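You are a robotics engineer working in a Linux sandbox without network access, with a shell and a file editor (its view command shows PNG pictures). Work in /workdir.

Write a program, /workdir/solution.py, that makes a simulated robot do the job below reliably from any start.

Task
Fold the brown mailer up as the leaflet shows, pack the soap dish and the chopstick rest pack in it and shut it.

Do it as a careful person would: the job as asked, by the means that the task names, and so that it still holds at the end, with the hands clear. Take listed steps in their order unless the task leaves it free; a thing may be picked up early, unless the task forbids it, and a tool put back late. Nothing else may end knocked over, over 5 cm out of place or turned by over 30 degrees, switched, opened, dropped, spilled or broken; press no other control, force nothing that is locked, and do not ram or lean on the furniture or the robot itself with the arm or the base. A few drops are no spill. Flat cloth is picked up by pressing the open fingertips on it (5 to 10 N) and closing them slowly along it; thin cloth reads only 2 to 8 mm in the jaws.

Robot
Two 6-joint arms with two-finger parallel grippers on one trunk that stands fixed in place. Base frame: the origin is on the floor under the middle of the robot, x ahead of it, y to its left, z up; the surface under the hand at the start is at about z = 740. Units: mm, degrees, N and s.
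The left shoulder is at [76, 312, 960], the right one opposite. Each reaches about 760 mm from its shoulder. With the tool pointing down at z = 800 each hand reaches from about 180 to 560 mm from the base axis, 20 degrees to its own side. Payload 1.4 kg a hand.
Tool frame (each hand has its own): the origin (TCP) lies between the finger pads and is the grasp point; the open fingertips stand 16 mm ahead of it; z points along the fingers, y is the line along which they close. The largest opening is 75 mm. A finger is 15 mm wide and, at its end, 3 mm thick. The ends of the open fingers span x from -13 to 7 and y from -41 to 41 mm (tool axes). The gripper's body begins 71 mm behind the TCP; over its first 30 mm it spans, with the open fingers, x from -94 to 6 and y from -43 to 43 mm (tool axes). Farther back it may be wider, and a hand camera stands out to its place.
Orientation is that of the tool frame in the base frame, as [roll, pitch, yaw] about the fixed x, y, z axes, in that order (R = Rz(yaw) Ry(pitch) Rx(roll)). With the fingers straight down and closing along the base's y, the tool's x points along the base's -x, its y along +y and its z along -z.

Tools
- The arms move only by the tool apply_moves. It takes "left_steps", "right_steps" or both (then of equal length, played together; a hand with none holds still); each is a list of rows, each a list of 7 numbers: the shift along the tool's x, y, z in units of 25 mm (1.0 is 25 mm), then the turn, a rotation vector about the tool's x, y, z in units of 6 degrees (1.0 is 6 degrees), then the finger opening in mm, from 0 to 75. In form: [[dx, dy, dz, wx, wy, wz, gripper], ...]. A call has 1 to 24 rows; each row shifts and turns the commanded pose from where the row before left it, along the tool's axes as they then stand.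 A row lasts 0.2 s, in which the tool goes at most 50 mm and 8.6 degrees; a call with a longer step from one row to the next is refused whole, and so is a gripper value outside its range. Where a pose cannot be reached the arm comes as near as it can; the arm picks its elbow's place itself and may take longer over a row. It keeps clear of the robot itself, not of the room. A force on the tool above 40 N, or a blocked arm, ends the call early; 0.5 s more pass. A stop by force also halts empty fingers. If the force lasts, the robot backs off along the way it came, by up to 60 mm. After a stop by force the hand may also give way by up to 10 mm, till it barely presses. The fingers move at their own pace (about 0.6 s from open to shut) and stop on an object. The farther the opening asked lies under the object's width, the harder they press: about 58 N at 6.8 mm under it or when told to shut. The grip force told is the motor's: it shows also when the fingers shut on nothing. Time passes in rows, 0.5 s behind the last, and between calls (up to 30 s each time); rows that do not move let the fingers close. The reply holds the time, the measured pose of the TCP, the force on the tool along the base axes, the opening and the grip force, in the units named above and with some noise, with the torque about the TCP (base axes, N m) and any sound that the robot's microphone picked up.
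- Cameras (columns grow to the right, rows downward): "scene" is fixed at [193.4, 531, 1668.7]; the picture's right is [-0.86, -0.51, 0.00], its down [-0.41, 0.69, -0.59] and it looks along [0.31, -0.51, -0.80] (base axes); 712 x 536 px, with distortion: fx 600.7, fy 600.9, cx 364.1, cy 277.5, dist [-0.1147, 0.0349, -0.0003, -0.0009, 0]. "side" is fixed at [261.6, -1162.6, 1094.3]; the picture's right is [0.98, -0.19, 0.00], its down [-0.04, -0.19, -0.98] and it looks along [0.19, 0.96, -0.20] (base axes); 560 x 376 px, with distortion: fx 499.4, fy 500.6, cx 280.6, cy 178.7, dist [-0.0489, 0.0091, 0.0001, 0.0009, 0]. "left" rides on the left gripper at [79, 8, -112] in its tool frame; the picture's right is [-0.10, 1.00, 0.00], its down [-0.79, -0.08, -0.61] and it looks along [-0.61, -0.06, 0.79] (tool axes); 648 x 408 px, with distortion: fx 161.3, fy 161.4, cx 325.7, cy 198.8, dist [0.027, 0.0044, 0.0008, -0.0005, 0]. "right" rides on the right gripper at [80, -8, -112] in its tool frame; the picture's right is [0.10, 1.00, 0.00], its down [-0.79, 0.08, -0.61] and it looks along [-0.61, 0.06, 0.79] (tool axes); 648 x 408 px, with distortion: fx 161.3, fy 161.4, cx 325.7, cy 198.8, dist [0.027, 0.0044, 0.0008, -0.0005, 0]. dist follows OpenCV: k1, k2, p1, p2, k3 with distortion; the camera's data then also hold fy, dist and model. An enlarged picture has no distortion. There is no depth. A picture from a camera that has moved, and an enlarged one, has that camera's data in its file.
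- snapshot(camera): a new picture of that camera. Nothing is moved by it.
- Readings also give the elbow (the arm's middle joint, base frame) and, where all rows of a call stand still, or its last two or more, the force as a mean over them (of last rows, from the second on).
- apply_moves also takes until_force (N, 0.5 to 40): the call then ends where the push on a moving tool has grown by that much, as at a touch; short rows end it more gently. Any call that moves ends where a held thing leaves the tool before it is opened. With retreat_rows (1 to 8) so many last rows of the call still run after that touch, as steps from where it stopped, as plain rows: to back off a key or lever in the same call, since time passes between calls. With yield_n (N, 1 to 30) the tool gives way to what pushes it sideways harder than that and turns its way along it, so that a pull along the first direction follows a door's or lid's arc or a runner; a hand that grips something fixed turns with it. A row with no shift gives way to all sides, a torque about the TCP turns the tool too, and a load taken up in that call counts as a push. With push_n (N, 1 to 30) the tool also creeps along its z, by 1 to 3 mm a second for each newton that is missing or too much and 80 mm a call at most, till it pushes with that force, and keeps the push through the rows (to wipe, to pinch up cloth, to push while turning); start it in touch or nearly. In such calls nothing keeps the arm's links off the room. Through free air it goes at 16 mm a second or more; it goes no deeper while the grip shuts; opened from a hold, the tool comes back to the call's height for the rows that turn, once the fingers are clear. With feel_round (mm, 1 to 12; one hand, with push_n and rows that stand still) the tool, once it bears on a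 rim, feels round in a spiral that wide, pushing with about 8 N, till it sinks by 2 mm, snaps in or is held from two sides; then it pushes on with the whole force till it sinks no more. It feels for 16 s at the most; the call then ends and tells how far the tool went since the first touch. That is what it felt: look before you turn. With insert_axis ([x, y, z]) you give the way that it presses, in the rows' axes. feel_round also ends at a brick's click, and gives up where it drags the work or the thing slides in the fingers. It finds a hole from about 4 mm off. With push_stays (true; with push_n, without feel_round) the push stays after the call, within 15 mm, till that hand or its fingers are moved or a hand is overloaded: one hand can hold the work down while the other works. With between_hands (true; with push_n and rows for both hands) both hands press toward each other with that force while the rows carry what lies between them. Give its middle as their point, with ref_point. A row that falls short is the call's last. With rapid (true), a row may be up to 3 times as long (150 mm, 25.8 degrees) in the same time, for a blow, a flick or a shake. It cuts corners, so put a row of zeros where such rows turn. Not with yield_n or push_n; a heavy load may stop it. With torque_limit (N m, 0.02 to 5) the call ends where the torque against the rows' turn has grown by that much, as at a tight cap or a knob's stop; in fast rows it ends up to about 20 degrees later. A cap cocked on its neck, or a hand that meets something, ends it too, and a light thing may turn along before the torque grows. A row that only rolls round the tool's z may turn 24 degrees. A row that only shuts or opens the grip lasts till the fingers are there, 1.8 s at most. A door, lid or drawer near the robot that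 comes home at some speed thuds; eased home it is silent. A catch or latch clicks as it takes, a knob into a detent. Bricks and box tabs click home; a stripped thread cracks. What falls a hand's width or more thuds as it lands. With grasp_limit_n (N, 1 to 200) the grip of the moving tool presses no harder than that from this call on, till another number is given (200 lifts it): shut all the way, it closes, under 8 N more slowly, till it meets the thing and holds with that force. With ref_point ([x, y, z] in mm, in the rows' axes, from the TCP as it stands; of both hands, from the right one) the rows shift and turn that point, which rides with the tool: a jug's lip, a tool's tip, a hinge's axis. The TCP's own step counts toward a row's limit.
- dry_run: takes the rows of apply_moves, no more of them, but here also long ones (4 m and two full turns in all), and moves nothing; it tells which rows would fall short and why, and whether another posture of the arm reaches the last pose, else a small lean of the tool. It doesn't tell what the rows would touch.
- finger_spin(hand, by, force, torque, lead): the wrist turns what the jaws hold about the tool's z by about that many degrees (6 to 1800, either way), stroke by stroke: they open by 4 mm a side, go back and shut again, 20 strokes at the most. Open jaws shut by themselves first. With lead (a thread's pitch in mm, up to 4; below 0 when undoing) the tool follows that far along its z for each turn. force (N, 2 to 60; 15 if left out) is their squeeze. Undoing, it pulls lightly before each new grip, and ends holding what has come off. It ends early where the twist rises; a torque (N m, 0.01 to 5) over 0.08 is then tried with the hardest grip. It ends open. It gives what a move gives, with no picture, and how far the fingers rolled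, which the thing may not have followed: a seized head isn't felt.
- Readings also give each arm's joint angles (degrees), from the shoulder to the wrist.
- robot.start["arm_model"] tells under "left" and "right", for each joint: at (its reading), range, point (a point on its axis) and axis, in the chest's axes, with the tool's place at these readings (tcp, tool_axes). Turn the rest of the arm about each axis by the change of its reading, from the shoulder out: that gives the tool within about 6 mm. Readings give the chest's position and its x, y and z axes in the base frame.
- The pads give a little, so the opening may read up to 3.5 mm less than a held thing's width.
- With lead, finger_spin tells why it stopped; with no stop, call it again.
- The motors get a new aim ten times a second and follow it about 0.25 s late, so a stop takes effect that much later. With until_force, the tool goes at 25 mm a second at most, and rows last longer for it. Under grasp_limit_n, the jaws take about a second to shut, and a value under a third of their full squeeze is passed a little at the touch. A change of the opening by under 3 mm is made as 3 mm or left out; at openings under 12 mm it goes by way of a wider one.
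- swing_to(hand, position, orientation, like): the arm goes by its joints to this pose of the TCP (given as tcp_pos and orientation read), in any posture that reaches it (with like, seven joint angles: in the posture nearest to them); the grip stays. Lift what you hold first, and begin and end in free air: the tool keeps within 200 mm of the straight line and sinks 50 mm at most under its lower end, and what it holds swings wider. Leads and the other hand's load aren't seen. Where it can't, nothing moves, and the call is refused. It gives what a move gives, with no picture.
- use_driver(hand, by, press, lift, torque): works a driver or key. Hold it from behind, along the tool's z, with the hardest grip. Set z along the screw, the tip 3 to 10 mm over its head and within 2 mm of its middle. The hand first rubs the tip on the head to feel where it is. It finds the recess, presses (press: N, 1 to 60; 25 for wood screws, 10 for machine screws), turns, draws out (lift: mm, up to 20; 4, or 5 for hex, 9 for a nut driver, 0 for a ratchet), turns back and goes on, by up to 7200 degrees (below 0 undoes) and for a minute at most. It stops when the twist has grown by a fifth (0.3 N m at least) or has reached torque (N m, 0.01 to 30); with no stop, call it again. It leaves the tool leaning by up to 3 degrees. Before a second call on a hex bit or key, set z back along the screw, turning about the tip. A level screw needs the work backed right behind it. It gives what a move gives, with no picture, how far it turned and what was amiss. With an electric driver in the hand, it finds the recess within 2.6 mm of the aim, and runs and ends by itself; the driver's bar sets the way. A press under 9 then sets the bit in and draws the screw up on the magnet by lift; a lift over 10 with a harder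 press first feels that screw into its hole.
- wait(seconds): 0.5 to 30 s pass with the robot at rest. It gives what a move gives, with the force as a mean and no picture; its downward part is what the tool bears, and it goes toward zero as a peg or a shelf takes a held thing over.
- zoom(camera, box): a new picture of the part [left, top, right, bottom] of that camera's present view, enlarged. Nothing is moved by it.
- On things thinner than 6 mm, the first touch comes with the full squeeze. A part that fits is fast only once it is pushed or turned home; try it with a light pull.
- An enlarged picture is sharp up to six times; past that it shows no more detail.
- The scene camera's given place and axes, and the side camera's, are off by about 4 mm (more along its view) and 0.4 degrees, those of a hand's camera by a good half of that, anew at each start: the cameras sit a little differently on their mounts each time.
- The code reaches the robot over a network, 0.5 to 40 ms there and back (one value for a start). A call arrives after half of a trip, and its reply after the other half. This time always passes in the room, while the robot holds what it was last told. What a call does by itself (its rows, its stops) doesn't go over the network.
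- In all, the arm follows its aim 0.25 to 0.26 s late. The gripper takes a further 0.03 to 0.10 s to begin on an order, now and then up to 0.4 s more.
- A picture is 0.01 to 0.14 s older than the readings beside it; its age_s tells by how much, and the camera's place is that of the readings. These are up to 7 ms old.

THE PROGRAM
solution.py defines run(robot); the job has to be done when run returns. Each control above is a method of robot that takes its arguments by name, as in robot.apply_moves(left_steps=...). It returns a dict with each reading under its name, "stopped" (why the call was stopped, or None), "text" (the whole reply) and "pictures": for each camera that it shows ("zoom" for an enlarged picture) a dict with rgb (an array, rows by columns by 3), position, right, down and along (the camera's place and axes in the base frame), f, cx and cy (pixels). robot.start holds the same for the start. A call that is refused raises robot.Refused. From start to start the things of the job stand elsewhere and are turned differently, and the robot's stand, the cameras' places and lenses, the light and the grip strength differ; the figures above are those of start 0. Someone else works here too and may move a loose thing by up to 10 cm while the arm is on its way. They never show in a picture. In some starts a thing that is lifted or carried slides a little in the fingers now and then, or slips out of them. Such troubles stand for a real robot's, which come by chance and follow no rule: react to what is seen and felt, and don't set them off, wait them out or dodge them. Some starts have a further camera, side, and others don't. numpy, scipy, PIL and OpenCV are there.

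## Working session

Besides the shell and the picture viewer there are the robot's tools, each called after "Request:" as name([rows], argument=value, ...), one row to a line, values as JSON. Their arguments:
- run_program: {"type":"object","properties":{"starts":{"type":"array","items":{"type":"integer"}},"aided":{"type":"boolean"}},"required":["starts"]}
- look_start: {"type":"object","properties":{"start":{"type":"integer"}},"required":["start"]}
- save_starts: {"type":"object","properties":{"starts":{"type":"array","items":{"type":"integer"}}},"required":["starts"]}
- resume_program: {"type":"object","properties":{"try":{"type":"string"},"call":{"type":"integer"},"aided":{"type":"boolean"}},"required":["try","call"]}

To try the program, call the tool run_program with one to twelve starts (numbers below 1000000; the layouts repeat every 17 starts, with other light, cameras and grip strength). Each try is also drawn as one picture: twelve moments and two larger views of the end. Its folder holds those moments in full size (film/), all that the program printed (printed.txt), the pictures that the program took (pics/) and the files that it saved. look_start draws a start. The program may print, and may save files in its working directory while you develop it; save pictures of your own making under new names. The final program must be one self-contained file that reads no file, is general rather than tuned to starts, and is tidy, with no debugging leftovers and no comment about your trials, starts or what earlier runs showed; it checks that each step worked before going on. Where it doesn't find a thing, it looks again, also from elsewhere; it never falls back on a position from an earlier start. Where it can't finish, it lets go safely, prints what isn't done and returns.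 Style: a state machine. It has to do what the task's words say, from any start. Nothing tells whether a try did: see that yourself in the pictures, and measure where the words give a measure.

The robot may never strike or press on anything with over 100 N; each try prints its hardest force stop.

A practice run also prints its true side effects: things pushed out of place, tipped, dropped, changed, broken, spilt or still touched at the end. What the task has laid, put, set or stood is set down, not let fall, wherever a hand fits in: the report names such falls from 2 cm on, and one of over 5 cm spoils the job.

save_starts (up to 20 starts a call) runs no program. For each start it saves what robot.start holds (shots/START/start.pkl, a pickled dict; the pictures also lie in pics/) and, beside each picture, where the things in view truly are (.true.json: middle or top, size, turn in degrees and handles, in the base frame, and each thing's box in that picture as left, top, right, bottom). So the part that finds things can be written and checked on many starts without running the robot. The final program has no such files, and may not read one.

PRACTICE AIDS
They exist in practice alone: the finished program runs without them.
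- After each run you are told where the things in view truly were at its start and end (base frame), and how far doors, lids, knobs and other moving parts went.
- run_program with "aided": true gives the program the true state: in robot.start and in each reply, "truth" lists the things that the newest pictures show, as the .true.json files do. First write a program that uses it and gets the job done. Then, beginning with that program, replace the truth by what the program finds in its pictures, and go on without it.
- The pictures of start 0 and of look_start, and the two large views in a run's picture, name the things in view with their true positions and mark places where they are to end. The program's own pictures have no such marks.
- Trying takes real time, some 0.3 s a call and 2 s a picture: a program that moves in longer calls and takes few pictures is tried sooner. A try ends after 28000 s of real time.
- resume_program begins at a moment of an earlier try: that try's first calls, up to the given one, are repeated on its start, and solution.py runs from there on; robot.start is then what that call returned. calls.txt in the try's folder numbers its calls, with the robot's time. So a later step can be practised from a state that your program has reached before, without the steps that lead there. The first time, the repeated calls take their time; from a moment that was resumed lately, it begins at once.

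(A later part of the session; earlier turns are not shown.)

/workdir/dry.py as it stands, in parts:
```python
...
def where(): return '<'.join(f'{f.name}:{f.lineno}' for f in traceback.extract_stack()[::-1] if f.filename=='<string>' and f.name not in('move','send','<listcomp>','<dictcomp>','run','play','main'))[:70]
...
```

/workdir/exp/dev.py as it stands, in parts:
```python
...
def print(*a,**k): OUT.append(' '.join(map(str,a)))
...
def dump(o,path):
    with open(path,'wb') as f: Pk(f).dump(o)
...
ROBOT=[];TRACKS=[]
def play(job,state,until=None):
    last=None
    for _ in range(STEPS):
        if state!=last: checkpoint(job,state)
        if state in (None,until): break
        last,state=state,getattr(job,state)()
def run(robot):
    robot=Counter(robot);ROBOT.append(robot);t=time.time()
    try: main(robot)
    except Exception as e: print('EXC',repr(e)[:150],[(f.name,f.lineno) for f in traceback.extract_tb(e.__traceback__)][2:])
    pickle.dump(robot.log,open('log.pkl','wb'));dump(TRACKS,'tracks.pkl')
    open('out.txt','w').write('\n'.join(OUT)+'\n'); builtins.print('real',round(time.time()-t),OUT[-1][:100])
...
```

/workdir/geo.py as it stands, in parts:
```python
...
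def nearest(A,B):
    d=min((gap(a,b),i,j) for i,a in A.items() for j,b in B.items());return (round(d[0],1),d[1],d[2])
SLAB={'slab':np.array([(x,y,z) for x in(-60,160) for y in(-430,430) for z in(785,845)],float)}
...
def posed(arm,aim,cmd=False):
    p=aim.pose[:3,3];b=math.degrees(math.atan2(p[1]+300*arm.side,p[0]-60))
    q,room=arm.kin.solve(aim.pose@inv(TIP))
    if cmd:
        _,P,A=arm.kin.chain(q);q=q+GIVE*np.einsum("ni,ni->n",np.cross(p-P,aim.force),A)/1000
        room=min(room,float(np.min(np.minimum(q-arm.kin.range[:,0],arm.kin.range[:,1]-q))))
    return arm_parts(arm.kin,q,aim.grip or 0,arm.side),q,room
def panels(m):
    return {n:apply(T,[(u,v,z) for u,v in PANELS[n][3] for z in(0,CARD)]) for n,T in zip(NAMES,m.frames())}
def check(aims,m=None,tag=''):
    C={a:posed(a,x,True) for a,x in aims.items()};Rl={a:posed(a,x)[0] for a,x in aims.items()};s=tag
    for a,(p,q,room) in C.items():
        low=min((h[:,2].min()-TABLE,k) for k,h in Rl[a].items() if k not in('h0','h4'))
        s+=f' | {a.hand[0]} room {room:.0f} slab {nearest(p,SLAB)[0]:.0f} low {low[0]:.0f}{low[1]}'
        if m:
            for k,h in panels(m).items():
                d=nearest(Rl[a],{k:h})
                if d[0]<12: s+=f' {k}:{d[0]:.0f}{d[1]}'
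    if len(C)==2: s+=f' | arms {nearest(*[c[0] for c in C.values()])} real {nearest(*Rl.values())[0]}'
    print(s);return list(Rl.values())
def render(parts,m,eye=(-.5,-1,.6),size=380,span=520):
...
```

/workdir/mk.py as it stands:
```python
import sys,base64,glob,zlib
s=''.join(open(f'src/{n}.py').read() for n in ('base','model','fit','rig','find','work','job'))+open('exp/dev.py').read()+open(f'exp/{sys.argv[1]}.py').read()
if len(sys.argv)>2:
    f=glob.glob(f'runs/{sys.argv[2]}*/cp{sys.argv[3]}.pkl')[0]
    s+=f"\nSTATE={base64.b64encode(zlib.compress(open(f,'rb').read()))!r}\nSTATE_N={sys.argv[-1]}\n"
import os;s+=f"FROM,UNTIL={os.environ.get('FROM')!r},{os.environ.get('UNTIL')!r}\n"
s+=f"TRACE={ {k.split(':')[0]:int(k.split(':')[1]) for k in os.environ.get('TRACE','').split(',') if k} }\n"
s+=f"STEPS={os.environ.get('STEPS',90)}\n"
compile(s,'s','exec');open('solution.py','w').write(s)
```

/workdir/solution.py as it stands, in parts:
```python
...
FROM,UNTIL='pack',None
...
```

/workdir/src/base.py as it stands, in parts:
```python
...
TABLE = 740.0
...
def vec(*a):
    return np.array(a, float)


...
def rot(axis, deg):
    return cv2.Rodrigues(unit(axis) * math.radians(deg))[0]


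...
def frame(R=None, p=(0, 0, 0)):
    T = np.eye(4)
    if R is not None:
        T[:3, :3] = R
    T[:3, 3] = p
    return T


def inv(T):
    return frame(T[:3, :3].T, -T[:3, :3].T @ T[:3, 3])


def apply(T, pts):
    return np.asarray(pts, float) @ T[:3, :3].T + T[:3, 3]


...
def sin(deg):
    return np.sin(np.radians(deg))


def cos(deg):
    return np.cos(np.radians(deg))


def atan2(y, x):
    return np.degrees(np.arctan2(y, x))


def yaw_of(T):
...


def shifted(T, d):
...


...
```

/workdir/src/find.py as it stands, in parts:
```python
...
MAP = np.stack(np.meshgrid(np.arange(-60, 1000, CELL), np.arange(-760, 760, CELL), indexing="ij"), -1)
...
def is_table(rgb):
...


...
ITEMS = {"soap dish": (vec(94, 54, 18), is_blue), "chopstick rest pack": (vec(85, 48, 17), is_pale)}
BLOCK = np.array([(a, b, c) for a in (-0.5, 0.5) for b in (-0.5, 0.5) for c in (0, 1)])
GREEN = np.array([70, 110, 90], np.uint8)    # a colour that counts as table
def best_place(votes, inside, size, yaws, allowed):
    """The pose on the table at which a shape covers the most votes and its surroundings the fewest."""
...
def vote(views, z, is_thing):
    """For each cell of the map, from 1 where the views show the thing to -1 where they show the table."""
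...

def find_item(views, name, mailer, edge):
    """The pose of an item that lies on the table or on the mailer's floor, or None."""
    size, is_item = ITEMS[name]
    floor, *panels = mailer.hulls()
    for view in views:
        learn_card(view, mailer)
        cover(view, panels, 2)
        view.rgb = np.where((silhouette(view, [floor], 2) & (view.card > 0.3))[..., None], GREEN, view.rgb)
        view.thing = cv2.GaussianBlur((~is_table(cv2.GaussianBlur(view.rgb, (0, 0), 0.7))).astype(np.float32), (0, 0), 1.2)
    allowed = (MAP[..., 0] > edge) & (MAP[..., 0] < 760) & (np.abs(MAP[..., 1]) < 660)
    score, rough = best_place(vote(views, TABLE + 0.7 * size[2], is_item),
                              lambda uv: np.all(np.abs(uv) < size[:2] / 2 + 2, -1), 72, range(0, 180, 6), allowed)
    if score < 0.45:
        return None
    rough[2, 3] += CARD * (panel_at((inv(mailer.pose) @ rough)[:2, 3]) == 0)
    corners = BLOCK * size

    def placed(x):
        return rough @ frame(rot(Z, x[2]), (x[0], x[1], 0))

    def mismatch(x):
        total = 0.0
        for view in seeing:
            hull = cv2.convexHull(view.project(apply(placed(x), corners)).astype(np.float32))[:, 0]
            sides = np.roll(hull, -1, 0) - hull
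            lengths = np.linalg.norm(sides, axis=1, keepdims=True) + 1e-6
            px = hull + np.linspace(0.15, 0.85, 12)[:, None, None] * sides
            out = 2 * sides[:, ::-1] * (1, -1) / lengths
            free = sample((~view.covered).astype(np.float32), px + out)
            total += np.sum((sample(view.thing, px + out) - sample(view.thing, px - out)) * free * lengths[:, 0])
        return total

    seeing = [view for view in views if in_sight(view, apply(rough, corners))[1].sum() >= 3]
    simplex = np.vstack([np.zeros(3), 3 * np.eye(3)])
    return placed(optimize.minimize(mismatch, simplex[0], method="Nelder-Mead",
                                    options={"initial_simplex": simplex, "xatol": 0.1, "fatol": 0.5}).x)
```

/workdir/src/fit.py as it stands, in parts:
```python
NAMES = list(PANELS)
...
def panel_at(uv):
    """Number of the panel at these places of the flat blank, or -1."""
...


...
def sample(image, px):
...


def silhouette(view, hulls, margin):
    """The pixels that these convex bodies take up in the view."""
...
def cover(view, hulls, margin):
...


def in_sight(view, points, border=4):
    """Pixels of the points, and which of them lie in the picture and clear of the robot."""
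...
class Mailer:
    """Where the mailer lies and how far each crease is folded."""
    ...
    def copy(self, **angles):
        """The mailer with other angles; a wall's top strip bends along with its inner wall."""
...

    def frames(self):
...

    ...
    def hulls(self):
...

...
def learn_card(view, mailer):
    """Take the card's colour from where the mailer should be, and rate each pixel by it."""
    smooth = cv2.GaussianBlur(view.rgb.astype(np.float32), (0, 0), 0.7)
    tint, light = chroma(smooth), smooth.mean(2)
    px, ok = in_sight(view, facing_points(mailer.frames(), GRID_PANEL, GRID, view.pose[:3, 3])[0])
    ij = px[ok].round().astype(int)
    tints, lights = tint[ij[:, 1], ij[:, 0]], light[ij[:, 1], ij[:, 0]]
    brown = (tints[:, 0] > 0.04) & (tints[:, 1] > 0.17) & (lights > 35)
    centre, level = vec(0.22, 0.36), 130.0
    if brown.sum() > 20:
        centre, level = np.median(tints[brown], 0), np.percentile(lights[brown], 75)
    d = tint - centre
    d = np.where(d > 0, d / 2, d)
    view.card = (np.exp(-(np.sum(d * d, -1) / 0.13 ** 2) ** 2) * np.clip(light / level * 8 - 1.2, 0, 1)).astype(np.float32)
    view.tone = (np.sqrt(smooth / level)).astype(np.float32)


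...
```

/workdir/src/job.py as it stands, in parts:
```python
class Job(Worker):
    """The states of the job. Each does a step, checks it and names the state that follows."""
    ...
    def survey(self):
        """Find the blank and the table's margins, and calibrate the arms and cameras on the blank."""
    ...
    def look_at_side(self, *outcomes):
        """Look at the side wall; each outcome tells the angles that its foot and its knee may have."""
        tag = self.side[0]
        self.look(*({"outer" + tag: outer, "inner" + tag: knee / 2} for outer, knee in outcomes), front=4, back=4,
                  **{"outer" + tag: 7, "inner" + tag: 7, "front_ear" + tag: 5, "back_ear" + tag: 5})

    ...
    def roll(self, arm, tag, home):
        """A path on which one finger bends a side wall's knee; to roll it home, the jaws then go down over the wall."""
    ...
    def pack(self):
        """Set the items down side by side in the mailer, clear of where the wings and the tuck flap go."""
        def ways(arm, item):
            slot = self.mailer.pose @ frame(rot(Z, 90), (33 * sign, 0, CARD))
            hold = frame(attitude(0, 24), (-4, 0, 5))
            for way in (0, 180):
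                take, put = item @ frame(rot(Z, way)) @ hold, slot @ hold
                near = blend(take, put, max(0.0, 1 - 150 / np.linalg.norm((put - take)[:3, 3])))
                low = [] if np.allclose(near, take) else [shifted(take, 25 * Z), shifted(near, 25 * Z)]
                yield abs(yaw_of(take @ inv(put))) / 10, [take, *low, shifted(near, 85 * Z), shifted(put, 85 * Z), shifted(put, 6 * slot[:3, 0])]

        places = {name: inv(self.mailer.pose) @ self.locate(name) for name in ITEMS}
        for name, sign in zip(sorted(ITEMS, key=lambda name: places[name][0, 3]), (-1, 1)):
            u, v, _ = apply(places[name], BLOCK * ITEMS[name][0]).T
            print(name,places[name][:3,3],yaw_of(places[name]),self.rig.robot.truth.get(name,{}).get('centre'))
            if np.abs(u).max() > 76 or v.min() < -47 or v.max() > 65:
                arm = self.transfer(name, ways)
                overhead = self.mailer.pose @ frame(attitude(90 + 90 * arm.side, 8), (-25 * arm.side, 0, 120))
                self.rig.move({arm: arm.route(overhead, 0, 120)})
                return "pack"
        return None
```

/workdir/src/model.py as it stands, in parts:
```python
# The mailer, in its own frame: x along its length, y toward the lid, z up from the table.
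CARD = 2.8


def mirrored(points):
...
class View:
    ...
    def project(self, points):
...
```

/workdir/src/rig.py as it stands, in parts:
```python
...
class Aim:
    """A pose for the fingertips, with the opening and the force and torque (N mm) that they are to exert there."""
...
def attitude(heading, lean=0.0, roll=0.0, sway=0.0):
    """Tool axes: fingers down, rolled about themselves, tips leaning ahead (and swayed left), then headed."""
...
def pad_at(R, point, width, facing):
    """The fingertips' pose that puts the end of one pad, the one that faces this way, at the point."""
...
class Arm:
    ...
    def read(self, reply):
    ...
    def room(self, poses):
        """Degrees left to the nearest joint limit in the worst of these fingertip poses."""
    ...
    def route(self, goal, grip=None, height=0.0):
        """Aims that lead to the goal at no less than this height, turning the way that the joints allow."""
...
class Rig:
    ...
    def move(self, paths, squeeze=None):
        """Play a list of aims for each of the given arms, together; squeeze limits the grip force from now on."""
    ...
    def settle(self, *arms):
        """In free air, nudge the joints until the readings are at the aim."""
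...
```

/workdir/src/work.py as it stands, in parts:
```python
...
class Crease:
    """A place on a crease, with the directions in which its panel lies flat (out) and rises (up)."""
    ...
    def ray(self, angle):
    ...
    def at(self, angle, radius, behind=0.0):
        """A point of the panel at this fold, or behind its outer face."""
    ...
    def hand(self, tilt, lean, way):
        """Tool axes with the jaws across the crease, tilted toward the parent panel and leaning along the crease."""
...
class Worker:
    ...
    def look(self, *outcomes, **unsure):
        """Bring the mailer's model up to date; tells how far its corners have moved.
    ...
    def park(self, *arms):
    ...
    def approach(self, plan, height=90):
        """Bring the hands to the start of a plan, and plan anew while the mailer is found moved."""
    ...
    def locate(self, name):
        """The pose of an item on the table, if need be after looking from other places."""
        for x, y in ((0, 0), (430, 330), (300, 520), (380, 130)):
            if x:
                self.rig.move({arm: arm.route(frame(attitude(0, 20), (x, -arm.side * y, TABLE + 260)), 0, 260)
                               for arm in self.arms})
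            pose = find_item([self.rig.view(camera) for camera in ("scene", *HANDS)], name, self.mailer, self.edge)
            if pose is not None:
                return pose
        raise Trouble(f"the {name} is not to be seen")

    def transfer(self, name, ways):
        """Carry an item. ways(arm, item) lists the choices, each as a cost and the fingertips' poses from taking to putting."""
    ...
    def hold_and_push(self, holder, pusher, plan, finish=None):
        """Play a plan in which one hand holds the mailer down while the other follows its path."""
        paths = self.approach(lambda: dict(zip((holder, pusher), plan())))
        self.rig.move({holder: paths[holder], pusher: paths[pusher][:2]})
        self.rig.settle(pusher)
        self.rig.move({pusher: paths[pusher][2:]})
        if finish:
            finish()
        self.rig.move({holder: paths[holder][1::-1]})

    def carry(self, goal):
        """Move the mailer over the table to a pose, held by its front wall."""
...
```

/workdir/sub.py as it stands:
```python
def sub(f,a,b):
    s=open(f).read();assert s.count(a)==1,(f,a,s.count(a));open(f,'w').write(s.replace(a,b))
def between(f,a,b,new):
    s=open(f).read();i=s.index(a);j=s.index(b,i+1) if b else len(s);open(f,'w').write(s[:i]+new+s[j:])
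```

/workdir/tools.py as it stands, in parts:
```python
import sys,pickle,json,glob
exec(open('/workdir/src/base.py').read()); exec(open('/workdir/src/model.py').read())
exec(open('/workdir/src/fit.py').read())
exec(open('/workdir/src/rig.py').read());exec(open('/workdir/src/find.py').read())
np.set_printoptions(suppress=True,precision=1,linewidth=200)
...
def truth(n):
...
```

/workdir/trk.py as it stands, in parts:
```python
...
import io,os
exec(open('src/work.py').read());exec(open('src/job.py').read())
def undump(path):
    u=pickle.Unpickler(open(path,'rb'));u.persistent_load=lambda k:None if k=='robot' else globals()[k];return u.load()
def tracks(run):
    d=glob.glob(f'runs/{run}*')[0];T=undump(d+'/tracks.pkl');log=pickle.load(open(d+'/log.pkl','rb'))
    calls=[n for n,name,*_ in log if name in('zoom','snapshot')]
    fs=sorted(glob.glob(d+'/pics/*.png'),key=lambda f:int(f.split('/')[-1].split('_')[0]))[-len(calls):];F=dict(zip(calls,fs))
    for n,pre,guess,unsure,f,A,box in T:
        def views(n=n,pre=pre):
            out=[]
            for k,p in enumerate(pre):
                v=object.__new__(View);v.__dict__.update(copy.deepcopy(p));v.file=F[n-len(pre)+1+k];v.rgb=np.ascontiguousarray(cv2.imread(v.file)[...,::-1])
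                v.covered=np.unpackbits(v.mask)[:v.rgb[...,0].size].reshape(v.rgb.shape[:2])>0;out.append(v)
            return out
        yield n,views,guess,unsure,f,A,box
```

```bash
cd /workdir && python3 - <<'E'
from sub import *
sub('src/fit.py','''    centre, level = vec(0.22, 0.36), 130.0
    if brown.sum() > 20:
        centre, level = np.median(tints[brown], 0), np.percentile(lights[brown], 75)
''','''    centre, level, palest = vec(0.22, 0.36), 130.0, 0.4
    if brown.sum() > 20:
        centre, level = np.median(tints[brown], 0), np.percentile(lights[brown], 75)
        palest = np.percentile(tints[tints[:, 0] > 0.04].sum(1), 25)
    view.brown = tint.sum(-1) > palest - 0.08
''')
between('src/find.py','def find_item(',None,'''def find_item(views, name, mailer, edge):
    """The pose of an item that lies on the table or on the mailer's floor, or None."""
    def placed(x):
        return rough @ frame(rot(Z, x[2]), (x[0], x[1], 0))

    def outline(x):
        """How much of the item's outline the views bear out, and how much of it they show (pixels)."""
        total = np.zeros(2)
        for view in seeing:
            hull = cv2.convexHull(view.project(apply(placed(x), BLOCK * size)).astype(np.float32))[:, 0]
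            sides = np.roll(hull, -1, 0) - hull
            lengths = np.linalg.norm(sides, axis=1, keepdims=True) + 1e-6
            px = hull + np.linspace(0.15, 0.85, 12)[:, None, None] * sides
            out = 2 * sides[:, ::-1] * (1, -1) / lengths
            free = sample((~view.covered).astype(np.float32), px + out) * lengths[:, 0] / 12
            total += np.sum((sample(view.thing, px - out) - sample(view.thing, px + out)) * free), free.sum()
        return total

    size, is_item = ITEMS[name]
    floor, *panels = mailer.hulls()
    for view in views:
        learn_card(view, mailer)
        cover(view, panels, 2)
        view.rgb = np.where((silhouette(view, [floor], 2) & view.brown)[..., None], GREEN, view.rgb)
        view.thing = cv2.GaussianBlur((~is_table(cv2.GaussianBlur(view.rgb, (0, 0), 0.7))).astype(np.float32), (0, 0), 1.2)
    votes = vote(views, TABLE + 0.7 * size[2], is_item)
    allowed = (MAP[..., 0] > edge) & (MAP[..., 0] < 760) & (np.abs(MAP[..., 1]) < 620)
    for _ in range(3):
        score, rough = best_place(votes, lambda uv: np.all(np.abs(uv) < size[:2] / 2 + 2, -1), 72, range(0, 180, 6), allowed)
        if score < 0.35:
            break
        rough[2, 3] += CARD * (panel_at((inv(mailer.pose) @ rough)[:2, 3]) == 0)
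        seeing = [view for view in views if in_sight(view, apply(rough, BLOCK * size))[1].sum() >= 3]
        simplex = np.vstack([np.zeros(3), 3 * np.eye(3)])
        best = optimize.minimize(lambda x: -outline(x)[0], simplex[0], method="Nelder-Mead",
                                 options={"initial_simplex": simplex, "xatol": 0.1, "fatol": 0.05}).x
        borne, shown = outline(best)
        FOUND.append(f'{score:.2f} {borne/shown:.2f}/{shown:.0f}')
        if borne > 0.45 * shown:
            return placed(best)
        allowed &= np.linalg.norm(MAP - rough[:2, 3], axis=-1) > 60
    return None
FOUND=[]
''')
sub('src/job.py','''            print(name,places[name][:3,3],yaw_of(places[name]),self.rig.robot.truth.get(name,{}).get('centre'))
''','')
sub('src/work.py','((0, 0), (430, 330), (300, 520), (380, 130))','((0, 0), (440, 330), (360, 500), (390, 130))')
sub('src/work.py','frame(attitude(0, 20), (x, -arm.side * y, TABLE + 260)), 0, 260)','frame(attitude(0, 25), (x, -arm.side * y, TABLE + 220)), 0, 200)')
sub('t4.py','    print(s)','    print(s[s.index("|"):],FOUND);FOUND.clear()')
open('exp/dev.py','a').write('''_find_item=find_item;FINDS=[]
def find_item(views,name,mailer,edge):
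    for v in views: v.mask=np.packbits(v.covered)
    pre=[{k:(x.copy() if hasattr(x,'copy') else x) for k,x in v.__dict__.items() if k not in('rgb','covered')} for v in views]
    FOUND.clear();P=_find_item(views,name,mailer,edge);r=ROBOT[0];t=r.truth.get(name);FINDS.append((r.n,pre,mailer,(name,edge),P,t,None))
    e=None if P is None or not t else np.r_[P[:2,3]-t['centre'][:2],(yaw_of(P)-t['yaw']+90)%180-90].round()
    if P is None or (e is not None and np.abs(e).max()>6) or len(FOUND)>1: print(f'[{r.n}]',name[:4],e,*FOUND)
    return P
''')
sub('exp/dev.py',"dump(TRACKS,'tracks.pkl')","dump(TRACKS,'tracks.pkl');dump(FINDS,'finds.pkl')")
sub('trk.py',"def tracks(run):","def tracks(run,what='tracks'):");sub('trk.py',"d+'/tracks.pkl'","d+f'/{what}.pkl'")
E
python3 t4.py; python3 -c "
from geo import *
print([round(R.room([frame(attitude(0,25),(x,-y,960))])) for x,y in ((440, 330), (360, 500), (390, 130))])"
```

```text
| [ 5.6 -3.3] -1 | None ['0.76 0.71/315', '0.56 0.34/207']
| [1.5 1.2] -1 | [-0.   0.5] -2 ['0.82 0.49/292', '0.76 0.74/264']
| [-1.4 -2.8] 0 | [-3.6 -1.8] 0 ['0.50 0.70/412', '0.68 0.60/551']
| [ 5.3 -5. ] 1 | None ['0.71 0.66/510', '0.59 0.36/366', '0.56 0.34/74', '0.45 0.36/165']
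| [5.3 0.6] 2 | [ 0.8 -2.3] 0 ['0.73 0.70/353', '0.69 0.66/444']
| [ 0.2 -6.3] -1 | [-0.7 -2. ] -1 ['0.42 0.70/154', '0.61 0.79/207']
| [ 0.4 -4.6] 0 | [-2.1 -1.1] -5 ['0.66 0.76/338', '0.70 0.55/394']
| [-4.9  5.3] -0 | [-3.2  1.9] -1 ['0.75 0.76/313', '0.62 0.64/380']
| [ 0.8 -2.1] -1 | [ 1.5 -4.7] 0 ['0.80 0.75/376', '0.84 0.79/315']
| [6.2 3.9] 0 | None ['0.70 0.78/252', '0.61 0.31/223']
| [1.7 9.1] 1 | [1.3 4.9] -0 ['0.73 0.74/216', '0.72 0.67/306']
| [ 2.6 -2.7] 1 | [ 2.5 -3.6] -0 ['0.81 0.56/549', '0.63 0.79/140']
| [-0.1  1.5] 0 | [ 2.4 -0.4] 1 ['0.64 0.76/410', '0.65 0.82/356']
| None | [-0.4 -3.9] -0 ['0.75 0.41/509', '0.60 0.73/309']
| [ 5.5 -5.6] -1 | [  5.9 -10.4] 6 ['0.49 0.49/225', '0.55 0.47/239']
| [ 0.5 -3.7] 1 | [  4.4 -10.1] -3 ['0.78 0.72/480', '0.58 0.48/288']
| [2.4 5.5] 2 | [-2.   3.1] 1 ['0.69 0.82/129', '0.74 0.68/447']
[34, 34, 34]
```

```bash
cd /workdir && python3 - <<'E'
from sub import *
between('src/job.py','        places = {name: inv(self','',  '''        def packed(place, size):
            u, v, _ = apply(place, BLOCK * size).T
            return np.abs(u).max() < 78 and abs(u.mean()) > 20 and -47 < v.min() and v.max() < 65

        places = {name: inv(self.mailer.pose) @ self.locate(name) for name in ITEMS}
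        for name, other in itertools.permutations(sorted(ITEMS, key=lambda name: np.linalg.norm(places[name][:2, 3]))):
            if not packed(places[name], ITEMS[name][0]):
                own, beside = places[name][0, 3], places[other][0, 3]
                inside = panel_at(places[other][:2, 3]) == 0
                middle = -math.copysign(np.clip(66 - abs(beside), 33, 44), beside) if inside else math.copysign(33, own)
                arm = self.transfer(name, ways)
                overhead = self.mailer.pose @ frame(attitude(90 + 90 * arm.side, 8), (-25 * arm.side, 0, 120))
                self.rig.move({arm: arm.route(overhead, 0, 120)})
                self.look()
                return "pack"
        return None
''')
sub('src/job.py','(33 * sign, 0, CARD)','(middle, 0, CARD)')
E
FROM=pack STEPS=5 python3 mk.py all 054 588
```

```text
(no output)
```

Request:
resume_program(try="054_start12", call=588, aided=true)

```text
start 12: the program ran to its end; ended at 700 s after 74 calls; force stops 0; side effects: none; picture: runs/056_start12/film.png
truly, at the start (base frame, mm): brown mailer middle [384.0, -7.0, 741.0], turned -128.0 degrees; soap dish middle [530.0, 313.0, 749.0], turned 112.0 degrees; brown mailer inside top [387.0, -9.0, 743.0], turned -128.0 degrees; chopstick rest pack middle [433.0, -319.0, 748.0], turned 134.0 degrees; brown mailer right back ear middle [379.0, -155.0, 741.0], turned to 0.0 degrees (shut 90.0, open 0.0); brown mailer right outer wall middle [306.0, -109.0, 741.0], turned to -0.0 degrees (shut 90.0, open 0.0); brown mailer right wall top middle [285.0, -135.0, 741.0], turned to 0.0 degrees (shut 90.0, open 0.0); brown mailer right inner wall middle [265.0, -161.0, 741.0], turned to 0.0 degrees (shut 90.0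, open 0.0); brown mailer right lid wing middle [456.0, -200.0, 741.0], turned to 0.0 degrees (shut 90.0, open 0.0); brown mailer back wall middle [453.0, -60.0, 741.0], turned to -0.0 degrees (shut 90.0, open 0.0); brown mailer right front ear middle [242.0, -50.0, 741.0], turned to -0.0 degrees (shut 90.0, open 0.0); brown mailer lid middle [521.0, -113.0, 741.0], turned to -0.0 degrees (shut 90.0, open 0.0); brown mailer front wall middle [315.0, 46.0, 741.0], turned to 0.0 degrees (shut 90.0, open 0.0); brown mailer tuck flap middle [587.0, -163.0, 741.0], turned to -0.0 degrees (shut 90.0, open 0.0); brown mailer left back ear middle [526.0, 36.0, 741.0], turned to 0.0 degrees (shut 90.0, open 0.0); brown mailer left lid wing middle [589.0, -27.0, 741.0], turned to 0.0 degrees (shut 90.0, open 0.0)
truly, at the end (base frame, mm): brown mailer middle [422.0, -9.0, 741.0], turned -93.0 degrees; soap dish middle [426.0, 24.0, 752.0], turned 177.0 degrees; brown mailer inside top [426.0, -9.0, 743.0], turned -93.0 degrees; chopstick rest pack middle [424.0, -41.0, 751.0], turned 177.0 degrees; brown mailer lid middle [499.0, -13.0, 854.0], turned to -19.8 degrees (shut 90.0, open 0.0); brown mailer right wall top middle [417.0, -104.0, 801.0], turned to 92.8 degrees (shut 90.0, open 0.0); brown mailer back wall middle [479.0, -12.0, 772.0], turned to 89.8 degrees (shut 90.0, open 0.0); brown mailer right lid wing middle [494.0, -122.0, 855.0], turned to -1.4 degrees (shut 90.0, open 0.0); brown mailer tuck flap middle [517.0, -14.0, 933.0], turned to 20.8 degrees (shut 90.0, open 0.0); brown mailer front wall middle [364.0, -6.0, 771.0], turned to 89.4 degrees (shut 90.0, open 0.0); brown mailer right inner wall middle [417.0, -100.0, 772.0], turned to 86.5 degrees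 (shut 90.0, open 0.0); brown mailer right outer wall middle [417.0, -108.0, 772.0], turned to 89.6 degrees (shut 90.0, open 0.0); brown mailer right back ear middle [449.0, -106.0, 770.0], turned to 89.7 degrees (shut 90.0, open 0.0); brown mailer right front ear middle [385.0, -103.0, 770.0], turned to 89.6 degrees (shut 90.0, open 0.0); brown mailer left wall top middle [426.0, 86.0, 802.0], turned to 87.8 degrees (shut 90.0, open 0.0); brown mailer left inner wall middle [426.0, 82.0, 772.0], turned to 91.5 degrees (shut 90.0, open 0.0)
truly, parts that move: brown mailer right back ear turns from 90 (shut) to 0 (open) degrees: 0 at the start, 0 to 89.7 on the way, 89.7 at the end; brown mailer right outer wall turns from 90 (shut) to 0 (open) degrees: -0 at the start, -0 to 89.6 on the way, 89.6 at the end; brown mailer right wall top turns from 90 (shut) to 0 (open) degrees: 0 at the start, 0 to 92.8 on the way, 92.8 at the end; brown mailer right inner wall turns from 90 (shut) to 0 (open) degrees: 0 at the start, 0 to 86.5 on the way, 86.5 at the end; brown mailer right lid wing turns from 90 (shut) to 0 (open) degrees: 0 at the start, -1.4 to 0 on the way, -1.4 at the end; brown mailer back wall turns from 90 (shut) to 0 (open) degrees: -0 at the start, -0 to 89.8 on the way, 89.8 at the end; brown mailer right front ear turns from 90 (shut) to 0 (open) degrees: -0 at the start, -0 to 89.6 on the way, 89.6 at the end; brown mailer lid turns from 90 (shut) to 0 (open) degrees: -0 at the start, -19.8 to -0 on the way, -19.8 at the end
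real 73 == None cp662 t699
```

```bash
cd /workdir && ./p
```

```text
runs/056_start12
== pack cp588 t0
== None cp662 t699
```

```bash
cd /workdir
cat > a.py <<'E'
from geo import *
exec(open('src/work.py').read())
m0=Mailer(frame(rot(Z,-90),(420,0,740)),dict(front=90,back=90,lid=-20,tuck=21,**{k+t:90 for k in('outer','top','inner','front_ear','back_ear','wing') for t in 'RL'}))
print(L.kin.range.T)
def hold(lid,tuck,phi,way,s=-1):
    m=m0.copy(lid=lid,tuck=tuck);z=-vec(s*sin(phi),cos(phi),0);y=way*Z
    return m,m.frames()[NAMES.index('tuck')]@frame(np.column_stack([np.cross(y,z),y,z]),(s*58,229.3+24,1.4))
for phi in (20,35,45,55,65):
  for way in (1,-1):
    o=[]
    for lid,tuck in ((-20,21),(-10,21),(-10,70),(-10,115),(20,90),(55,58)):
        m,T=hold(lid,tuck,phi,way);P,q,room=posed(L,Aim(T,3));o.append((round(room),round(nearest(P,SLAB)[0]),round(min(h[:,2].min() for h in P.values())-740),round(nearest(P,{k:h for k,h in panels(m).items() if k!='tuck'})[0])))
    print(phi,way,*o,q.round())
E
python3 a.py
```

```text
[[-148.  -88.    2.  -88.    2. -118.]
 [ 173.  118.  175.   88.  178.  118.]]
20 1 (10, 87, 188, 21) (9, 97, 192, 21) (15, 108, 169, 21) (-34, 58, 75, 0) (-54, 8, 50, 8) (-72, 0, -3, 21) [  41.   86.  141. -160.  108.   74.]
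20 -1 (-8, 83, 186, 19) (17, 94, 193, 22) (44, 107, 179, 21) (-31, 37, 67, 5) (-48, 0, 38, 13) (-63, 0, -20, 21) [  59.   84.  131. -151.  125. -114.]
35 1 (13, 85, 187, 20) (12, 97, 191, 20) (19, 104, 153, 18) (-28, 86, 85, 0) (-48, 35, 63, 6) (-67, 0, 13, 19) [  28.   82.  144. -155.   81.   79.]
35 -1 (9, 83, 188, 20) (24, 97, 191, 20) (37, 108, 178, 20) (-32, 42, 74, 0) (-50, 0, 48, 8) (-65, 0, -6, 20) [  50.   85.  139. -153.  103. -108.]
45 1 (14, 83, 179, 19) (13, 96, 179, 19) (20, 101, 142, 14) (-23, 86, 92, 0) (-41, 59, 73, 4) (-62, 9, 24, 18) [  21.   77.  145. -150.   65.   81.]
45 -1 (15, 88, 187, 20) (28, 98, 191, 20) (35, 108, 172, 19) (-31, 54, 78, 0) (-49, 4, 55, 6) (-66, 0, 3, 19) [  43.   85.  143. -154.   85. -105.]
55 1 (14, 90, 158, 18) (13, 95, 158, 18) (20, 98, 131, 11) (-16, 86, 100, 0) (-34, 86, 83, 3) (-54, 36, 36, 16) [  16.   72.  143. -142.   50.   82.]
55 -1 (20, 86, 186, 19) (31, 99, 190, 19) (35, 106, 166, 18) (-28, 71, 83, 0) (-46, 19, 62, 5) (-64, 0, 12, 19) [  34.   83.  145. -152.   67. -104.]
65 1 (11, 90, 138, 16) (11, 93, 138, 16) (20, 94, 120, 7) (-9, 87, 108, 0) (-25, 86, 90, 1) (-45, 65, 41, 11) [  12.   66.  141. -133.   37.   82.]
65 -1 (24, 86, 158, 19) (28, 99, 162, 19) (37, 103, 160, 15) (-23, 86, 88, 0) (-41, 40, 71, 3) (-60, 0, 22, 18) [  26.   79.  146. -148.   50. -103.]
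```

```bash
cd /workdir && cat > a.py <<'E'
from geo import *
exec(open('src/work.py').read())
m0=Mailer(frame(rot(Z,-90),(415,0,740)),dict(front=90,back=90,lid=-20,tuck=21,**{k+t:90 for k in('outer','top','inner','front_ear','back_ear','wing') for t in 'RL'}))
back=Crease(m0,'back')
for lean in (0,15,30):
  for way in (1,-1):
    o=[]
    for lid,tuck in ((-20,21),(-15,70),(-15,115),(20,92),(50,88)):
        p=Crease(m0.copy(lid=lid),'tuck',-10).at(tuck,44)
        ok=[t for t in range(-20,91,2) if L.room([frame(back.hand(t,lean,way),p)])>8]
        o.append((min(ok),max(ok)) if ok else None)
    print(lean,way,*o)
print(back.hand(40,15,1).round(2))
E
python3 a.py
```

```text
0 1 (30, 90) (18, 90) (14, 90) (0, 86) (-12, 84)
0 -1 (66, 90) (70, 88) (72, 84) (78, 82) None
15 1 (18, 90) (8, 88) (2, 86) (-12, 82) (-20, 78)
15 -1 (78, 90) (82, 90) (82, 88) (86, 86) None
30 1 (10, 90) (-2, 86) (-8, 82) (-20, 78) (-20, 70)
30 -1 None None None None None
[[ 0.2  0.8  0.6]
 [ 1.   0.  -0.3]
 [-0.2  0.6 -0.7]]
```

```bash
cd /workdir && python3 - <<'E'
from sub import *
sub('src/job.py','''                return "pack"
        return None
''','''                return "pack"
        return "fold_wings"

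    def at_tuck(self, arm, lid, tuck, press=0.0, bend=0.0, close=0.0):
        """An aim that holds the tuck flap at these angles, pressing along the lid and with these moments on flap and lid."""
        fold, tilt = Crease(self.mailer.copy(lid=lid), "tuck", -15 * arm.side), np.clip(lid + tuck, 16, 82)
        R = Crease(self.mailer, "back").hand(tilt, 24, -arm.side)
        force = (close - bend) / LID * fold.up - press * fold.out
        return Aim(frame(R, fold.at(tuck, 37)), 0, force, bend * fold.axis - np.cross(37 * fold.ray(tuck), force), 8)

    def pinch_tuck(self, arm, press):
        """A path on which the jaws take the tuck flap from above; its first two aims, reversed, let go again."""
        lid, tuck = self.mailer.angles["lid"], self.mailer.angles["tuck"]
        hold, bent = self.at_tuck(arm, lid, tuck).pose, max(tuck, 16 - lid)
        return [Aim(shifted(hold, 40 * Crease(self.mailer, "tuck").ray(tuck)), 36), Aim(hold, 36, pace=10),
                *[self.at_tuck(arm, lid, bent)] * 5, self.at_tuck(arm, lid, bent, press, min(8 * (bent - tuck), 190))]

    def fold_wings(self):
        """Push each wing in until it nearly touches the lid, so that it stays square."""
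        def sweep():
            def aim(angle, load):
                R = side.hand(-56, np.interp(angle, (30, 130), (4, 28)), pusher.side * -1)
                return Aim(frame(R, wing.at(angle, 38, np.interp(angle, (0, 60), (12, 5)))), 0, 3 * load * wing.ray(angle + 90), pace=12)

            side, wing, rest = Crease(self.mailer, "outer" + tag), Crease(self.mailer, name, 176), self.mailer.angles[name]
            first, last = aim(rest - 20, 0), aim(60, 0)
            return [Aim(shifted(first.pose, 45 * side.out + 25 * Z), 0), first, *(aim(a, 1) for a in np.linspace(rest + 10, 160, 12)),
                    *[aim(160, 1)] * 12, aim(130, 0.5), aim(95, 0), last, Aim(shifted(last.pose, 50 * side.out + 25 * Z))]

        for tag, pusher, holder in (("R", self.right, self.left), ("L", self.left, self.right)):
            name = "wing" + tag
            if self.mailer.angles[name] < 84:
                self.park(*self.arms)
                self.hold_and_push(holder, pusher, lambda: (self.pinch_tuck(holder, 7), sweep()))
                self.look({name: 90}, **{name: 20}, lid=5, tuck=5)
                return "fold_wings"
        return "fold_tuck"

    def fold_tuck(self):
        """Bend the tuck flap over, and lead the lid past the upright."""
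        def plan():
            lid, tuck = self.mailer.angles["lid"], self.mailer.angles["tuck"]
            leading = [self.at_tuck(arm, a, 82 - a, 2, 3.7 * (30 - a), min(8 * (a + 22), 190)) for a in range(-15, 31, 15)]
            free = self.at_tuck(arm, 5, 52)
            return {arm: [*self.pinch_tuck(arm, 4),
                          *(self.at_tuck(arm, *angles, 4, 190) for angles in np.linspace((lid, max(tuck + 15, 25 - lid)), (-24, 106), 10)),
                          *[self.at_tuck(arm, -24, 106, 4, 190)] * 5, *leading, free, *[Aim(free.pose, 36)] * 3,
                          Aim(shifted(free.pose, -45 * free.pose[:3, 2]), pace=15)]}

        if self.mailer.angles["tuck"] > 42 and self.mailer.angles["lid"] > -5:
            return None
        arm = self.right
        self.park(self.left)
        self.rig.move(self.approach(plan))
        self.look(dict(lid=5, tuck=50), lid=10, tuck=10)
        return "fold_tuck"
''')
sub('src/model.py','CARD = 2.8\n','CARD = 2.8\nLID = 111.7\n')
sub('src/work.py','''        self.rig.move({holder: paths[holder][1::-1]})

    def carry''','''        self.rig.move({holder: [paths[holder][1]] * 3 + paths[holder][:1]})

    def carry''')
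E
cat > exp/dr2.py <<'E'
def main(robot):
    job=Job(robot);job.survey();job.mailer=Mailer(frame(rot(Z,-90),(422,0,740)),dict(front=90,back=90,lid=-20,tuck=21,**{k+t:90 for k in('outer','top','inner','front_ear','back_ear') for t in 'RL'}));play(job,FROM,UNTIL)
E
FROM=fold_wings python3 mk.py dr2 && PANEL="lid front back outerR outerL" python3 dry.py
```

```text
room(-3, 'left', '[ 35.  55.  23.  76.  79. -56.]') approach:1045<hold_and_push:1200<fold_wings:1568
room(-3, 'left', '[ 35.  55.  23.  76.  79. -56.]') hold_and_push:1201<fold_wings:1568
room(-3, 'left', '[ 35.  55.  23.  76.  79. -56.]') hold_and_push:1206<fold_wings:1568
room(-3, 'left', '[ 35.  55.  23.  76.  79. -56.]') park:1039<fold_wings:1567
room(-3, 'right', '[ 35.  55.  22.  77.  79. -56.]') approach:1045<hold_and_push:1200<fold_wings:1568
room(-3, 'right', '[ 35.  55.  22.  77.  79. -56.]') hold_and_push:1201<fold_wings:1568
room(-3, 'right', '[ 35.  55.  22.  77.  79. -56.]') hold_and_push:1206<fold_wings:1568
room(-3, 'right', '[ 35.  55.  22.  77.  79. -56.]') approach:1045<fold_tuck:1588
room(-3, 'right', '[ 35.  55.  22.  77.  79. -56.]') fold_tuck:1588
dry done 57 s
```

```bash
cd /workdir && python3 - <<'E'
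from sub import *
sub('src/job.py','"tuck", -15 * arm.side), np.clip(lid + tuck, 16, 82)','"tuck", 15 * arm.side), np.clip(lid + tuck, 20, 82)')
sub('src/job.py','40 * Crease(self.mailer, "tuck")','36 * Crease(self.mailer, "tuck")')
sub('src/job.py','pusher.side * -1','-pusher.side')
E
FROM=fold_wings python3 mk.py dr2 && PANEL="lid front back outerR outerL" python3 dry.py; FROM=fold_wings STEPS=4 TRACE=fold_wings:12,fold_tuck:12 python3 mk.py all 056 662
```

```text
dry done 55 s
```

Request:
resume_program(try="056_start12", call=662, aided=true)

```text
start 12: the program ran to its end; ended at 770 s after 88 calls; force stops 0; side effects: none; picture: runs/057_start12/film.png
truly, at the start (base frame, mm): brown mailer middle [384.0, -7.0, 741.0], turned -128.0 degrees; soap dish middle [530.0, 313.0, 749.0], turned 112.0 degrees; brown mailer inside top [387.0, -9.0, 743.0], turned -128.0 degrees; chopstick rest pack middle [433.0, -319.0, 748.0], turned 134.0 degrees; brown mailer right back ear middle [379.0, -155.0, 741.0], turned to 0.0 degrees (shut 90.0, open 0.0); brown mailer right outer wall middle [306.0, -109.0, 741.0], turned to -0.0 degrees (shut 90.0, open 0.0); brown mailer right wall top middle [285.0, -135.0, 741.0], turned to 0.0 degrees (shut 90.0, open 0.0); brown mailer right inner wall middle [265.0, -161.0, 741.0], turned to 0.0 degrees (shut 90.0, open 0.0); brown mailer right lid wing middle [456.0, -200.0, 741.0], turned to 0.0 degrees (shut 90.0, open 0.0); brown mailer back wall middle [453.0, -60.0, 741.0], turned to -0.0 degrees (shut 90.0, open 0.0); brown mailer right front ear middle [242.0, -50.0, 741.0], turned to -0.0 degrees (shut 90.0, open 0.0); brown mailer lid middle [521.0, -113.0, 741.0], turned to -0.0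 degrees (shut 90.0, open 0.0); brown mailer front wall middle [315.0, 46.0, 741.0], turned to 0.0 degrees (shut 90.0, open 0.0); brown mailer tuck flap middle [587.0, -163.0, 741.0], turned to -0.0 degrees (shut 90.0, open 0.0); brown mailer left back ear middle [526.0, 36.0, 741.0], turned to 0.0 degrees (shut 90.0, open 0.0); brown mailer left lid wing middle [589.0, -27.0, 741.0], turned to 0.0 degrees (shut 90.0, open 0.0)
truly, at the end (base frame, mm): brown mailer middle [421.0, -11.0, 741.0], turned -93.0 degrees; soap dish middle [422.0, 23.0, 752.0], turned 177.0 degrees; brown mailer inside top [425.0, -11.0, 743.0], turned -93.0 degrees; chopstick rest pack middle [422.0, -43.0, 751.0], turned 178.0 degrees; brown mailer tuck flap middle [446.0, -12.0, 927.0], turned to 51.6 degrees (shut 90.0, open 0.0); brown mailer right lid wing middle [446.0, -98.0, 856.0], turned to 92.0 degrees (shut 90.0, open 0.0); brown mailer lid middle [473.0, -13.0, 857.0], turned to 3.9 degrees (shut 90.0, open 0.0); brown mailer right wall top middle [417.0, -106.0, 801.0], turned to 92.7 degrees (shut 90.0, open 0.0); brown mailer left lid wing middle [455.0, 74.0, 856.0], turned to 91.8 degrees (shut 90.0, open 0.0); brown mailer front wall middle [364.0, -8.0, 771.0], turned to 89.5 degrees (shut 90.0, open 0.0); brown mailer right front ear middle [384.0, -104.0, 770.0], turned to 89.6 degrees (shut 90.0, open 0.0); brown mailer right inner wall middle [417.0, -102.0, 772.0], turned to 86.6 degrees (shut 90.0, open 0.0); brown mailer right outer wall middle [416.0, -109.0, 772.0], turned to 89.6 degrees (shut 90.0, open 0.0); brown mailer left wall top middle [426.0, 84.0, 802.0], turned to 87.8 degrees (shut 90.0, open 0.0); brown mailer back wall middle [478.0, -13.0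, 772.0], turned to 91.1 degrees (shut 90.0, open 0.0); brown mailer left inner wall middle [426.0, 81.0, 772.0], turned to 91.5 degrees (shut 90.0, open 0.0)
truly, parts that move: brown mailer right back ear turns from 90 (shut) to 0 (open) degrees: 0 at the start, 0 to 89.7 on the way, 89.5 at the end; brown mailer right outer wall turns from 90 (shut) to 0 (open) degrees: -0 at the start, -0 to 89.6 on the way, 89.6 at the end; brown mailer right wall top turns from 90 (shut) to 0 (open) degrees: 0 at the start, 0 to 92.8 on the way, 92.7 at the end; brown mailer right inner wall turns from 90 (shut) to 0 (open) degrees: 0 at the start, 0 to 86.6 on the way, 86.6 at the end; brown mailer right lid wing turns from 90 (shut) to 0 (open) degrees: 0 at the start, -1.4 to 164.6 on the way, 92 at the end; brown mailer back wall turns from 90 (shut) to 0 (open) degrees: -0 at the start, -0 to 91.2 on the way, 91.1 at the end; brown mailer right front ear turns from 90 (shut) to 0 (open) degrees: -0 at the start, -0 to 89.6 on the way, 89.6 at the end; brown mailer lid turns from 90 (shut) to 0 (open) degrees: -0 at the start, -22.4 to 16.8 on the way, 3.9 at the end
real 118 [750] q.79 box 421,-11,-93
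```

```bash
cd /workdir && ./p
```

```text
runs/057_start12
== fold_wings cp662 t0
 671 e[-3 -0 -1]F[-0 0 -1]w0 lid=-18 tuck=38
 674 e[-3 -0 -1]F[1 -1 0]w0 lid=-20 tuck=40
 679 e[1 -0 1]F[-3 -1 3]w0 lid=-22 wingR=150
 682 e[2 0 3]F[-2 -0 2]w0 wingR=165 tuck=42
 685 e[-0 -0 0]F[-1 0 -2]w0 wingR=92
 688 e[2 -2 -1]F[-3 2 -3]w36 lid=-19 tuck=28
[692] q.76 box 423,-9,-95 BAD tuck:32/28
 701 e[-1 -1 -5]F[2 0 -0]w0 lid=-17 tuck=37
 704 e[-1 -1 -5]F[2 -0 -1]w0 tuck=39
 709 e[4 -2 -1]F[2 2 -1]w0 wingL=151 lid=-20
 712 e[2 -1 -3]F[-3 2 1]w0 wingL=164
 715 e[-0 -1 -4]F[-5 -2 -1]w0 wingL=92
 718 e[-1 -1 3]F[5 4 2]w36 lid=-17 tuck=28
[722] q.81 box 425,-10,-93
== fold_tuck cp722 t747
 731 e[-1 0 -1]F[-3 -1 3]w2 lid=-14 tuck=34
 734 e[0 1 1]F[-0 0 4]w2 lid=-18 tuck=74
 737 e[-2 1 2]F[-1 0 3]w2 lid=-19 tuck=102
 740 e[-2 -1 0]F[1 -1 1]w2 lid=17 tuck=64
 743 e[1 -1 2]F[1 2 -1]w2 lid=4 tuck=52
[750] q.79 box 421,-11,-93
```

```bash
cd /workdir && python3 - <<'E'
from sub import *
sub('src/job.py','''> -5:
            return None''','''> -5:
            return "shut_lid"''')
open('src/job.py','a').write('''
    def shut_lid(self):
        """Lower the lid under one finger, squeeze lid and tuck flap together, and lead the flap in behind the front wall."""
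        def on_lid(lid):
            return Crease(self.mailer, "lid", along).at(lid, LID - 36, 3)

        def on_tuck(lid, tuck, gap=0.0):
            return Crease(self.mailer.copy(lid=lid), "tuck", along).at(tuck, 36, 3 + gap)

        def lowering(lid, tuck, force, gap=0.0):
            back = Crease(self.mailer, "back")
            R = back.hand(np.interp(lid, (0, 50), (15, 0)), 15, -arm.side)
            return Aim(pad_at(R, on_tuck(lid, tuck, gap), 70, back.out), 70, force * (0.3 * back.out - Z), pace=8)

        def astride(far, near, force):
            back, span = Crease(self.mailer, "back"), far - near
            R = back.hand(atan2(span[2], span @ back.out), 15, -arm.side)
            return Aim(frame(R, (far + near) / 2), np.linalg.norm(span), -force * Z, pace=4)

        def plan():
            lid, tuck = self.mailer.angles["lid"], self.mailer.angles["tuck"]
            return {arm: [lowering(lid, tuck, 0, 30), lowering(lid, tuck, 0, 8),
                          *(lowering(a, tuck + min(a - lid, 22), min((a - lid) / 8, 2.4)) for a in np.linspace(lid, 50, 8)),
                          *(astride(on_lid(52), on_tuck(52, t), 2) for t in np.linspace(tuck + 22, 120, 8))]}

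        arm, along = self.right, 15
        self.park(self.left)
        aims = self.approach(plan, 150)[arm]
        self.rig.move({arm: aims[:2]})
        self.rig.settle(arm)
        self.rig.move({arm: aims[2:]})
        self.look(dict(lid=52, tuck=118), lid=5, tuck=10)
        clear = Crease(self.mailer, "front", along).at(90, 70, 10)
        self.rig.move({arm: [*(astride(on_lid(a), on_tuck(a, 120), 2.5) for a in (58, 64, 70)),
                             astride(on_lid(78), clear, 5), astride(on_lid(90), clear, 7)]})
        self.rig.move({arm: [Aim(shifted(arm.aim.pose, 60 * Z), pace=12)]})
        self.look(dict(lid=88, tuck=92), dict(lid=35, tuck=60), lid=8, tuck=8)
        return None
''')
E
sed -i 's/lid=-20,tuck=21/lid=4,tuck=52,wingR=90,wingL=90/' exp/dr2.py; FROM=shut_lid python3 mk.py dr2 && PANEL="front back outerR outerL" python3 dry.py; TRACE=shut_lid:4 python3 mk.py all 057 722
```

```text
room(3, 'right', '[ 36.  49.  35.  76.  86. -56.]') approach:1045<shut_lid:1618
room(3, 'right', '[ 36.  49.  35.  76.  86. -56.]') shut_lid:1619
dry done 20 s
```

Request:
resume_program(try="057_start12", call=722, aided=true)

```text
start 12: the program ran to its end; ended at 801 s after 80 calls; force stops 0; side effects: post box lid is still touched; picture: runs/058_start12/film.png
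truly, at the start (base frame, mm): brown mailer middle [384.0, -7.0, 741.0], turned -128.0 degrees; soap dish middle [530.0, 313.0, 749.0], turned 112.0 degrees; brown mailer inside top [387.0, -9.0, 743.0], turned -128.0 degrees; chopstick rest pack middle [433.0, -319.0, 748.0], turned 134.0 degrees; brown mailer right back ear middle [379.0, -155.0, 741.0], turned to 0.0 degrees (shut 90.0, open 0.0); brown mailer right outer wall middle [306.0, -109.0, 741.0], turned to -0.0 degrees (shut 90.0, open 0.0); brown mailer right wall top middle [285.0, -135.0, 741.0], turned to 0.0 degrees (shut 90.0, open 0.0); brown mailer right inner wall middle [265.0, -161.0, 741.0], turned to 0.0 degrees (shut 90.0, open 0.0); brown mailer right lid wing middle [456.0, -200.0, 741.0], turned to 0.0 degrees (shut 90.0, open 0.0); brown mailer back wall middle [453.0, -60.0, 741.0], turned to -0.0 degrees (shut 90.0, open 0.0); brown mailer right front ear middle [242.0, -50.0, 741.0], turned to -0.0 degrees (shut 90.0, open 0.0); brown mailer lid middle [521.0, -113.0, 741.0], turned to -0.0 degrees (shut 90.0, open 0.0); brown mailer front wall middle [315.0, 46.0, 741.0], turned to 0.0 degrees (shut 90.0, open 0.0); brown mailer tuck flap middle [587.0, -163.0, 741.0], turned to -0.0 degrees (shut 90.0, open 0.0); brown mailer left back ear middle [526.0, 36.0, 741.0], turned to 0.0 degrees (shut 90.0, open 0.0); brown mailer left lid wing middle [589.0, -27.0, 741.0], turned to 0.0 degrees (shut 90.0, open 0.0)
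truly, at the end (base frame, mm): brown mailer middle [448.0, -13.0, 741.0], turned -87.0 degrees; soap dish middle [443.0, 22.0, 752.0], turned -178.0 degrees; brown mailer inside top [452.0, -12.0, 743.0], turned -87.0 degrees; chopstick rest pack middle [452.0, -44.0, 751.0], turned -175.0 degrees; brown mailer tuck flap middle [386.0, -15.0, 862.0], turned to 41.7 degrees (shut 90.0, open 0.0); brown mailer lid middle [458.0, -12.0, 833.0], turned to 54.1 degrees (shut 90.0, open 0.0); brown mailer right lid wing middle [449.0, -99.0, 815.0], turned to 92.0 degrees (shut 90.0, open 0.0); brown mailer front wall middle [390.0, -15.0, 771.0], turned to 90.1 degrees (shut 90.0, open 0.0); brown mailer right wall top middle [452.0, -108.0, 801.0], turned to 92.7 degrees (shut 90.0, open 0.0); brown mailer left lid wing middle [441.0, 73.0, 816.0], turned to 91.7 degrees (shut 90.0, open 0.0); brown mailer right inner wall middle [452.0, -104.0, 772.0], turned to 86.6 degrees (shut 90.0, open 0.0); brown mailer left wall top middle [444.0, 82.0, 802.0], turned to 87.8 degrees (shut 90.0, open 0.0); brown mailer right outer wall middle [452.0, -111.0, 772.0], turned to 89.6 degrees (shut 90.0, open 0.0); brown mailer back wall middle [505.0, -10.0, 772.0], turned to 91.3 degrees (shut 90.0, open 0.0); brown mailer left inner wall middle [444.0, 79.0, 772.0], turned to 91.5 degrees (shut 90.0, open 0.0); brown mailer left outer wall middle [443.0, 86.0, 772.0], turned to 89.6 degrees (shut 90.0, open 0.0)
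truly, parts that move: brown mailer right back ear turns from 90 (shut) to 0 (open) degrees: 0 at the start, 0 to 89.7 on the way, 89.5 at the end; brown mailer right outer wall turns from 90 (shut) to 0 (open) degrees: -0 at the start, -0 to 89.6 on the way, 89.6 at the end; brown mailer right wall top turns from 90 (shut) to 0 (open) degrees: 0 at the start, 0 to 92.8 on the way, 92.7 at the end; brown mailer right inner wall turns from 90 (shut) to 0 (open) degrees: 0 at the start, 0 to 86.6 on the way, 86.6 at the end; brown mailer right lid wing turns from 90 (shut) to 0 (open) degrees: 0 at the start, -1.4 to 164.6 on the way, 92 at the end; brown mailer back wall turns from 90 (shut) to 0 (open) degrees: -0 at the start, -0 to 91.3 on the way, 91.3 at the end; brown mailer right front ear turns from 90 (shut) to 0 (open) degrees: -0 at the start, -0 to 89.6 on the way, 89.6 at the end; brown mailer lid turns from 90 (shut) to 0 (open) degrees: -0 at the start, -22.4 to 86.3 on the way, 54.1 at the end
real 95 == None cp802 t800
```

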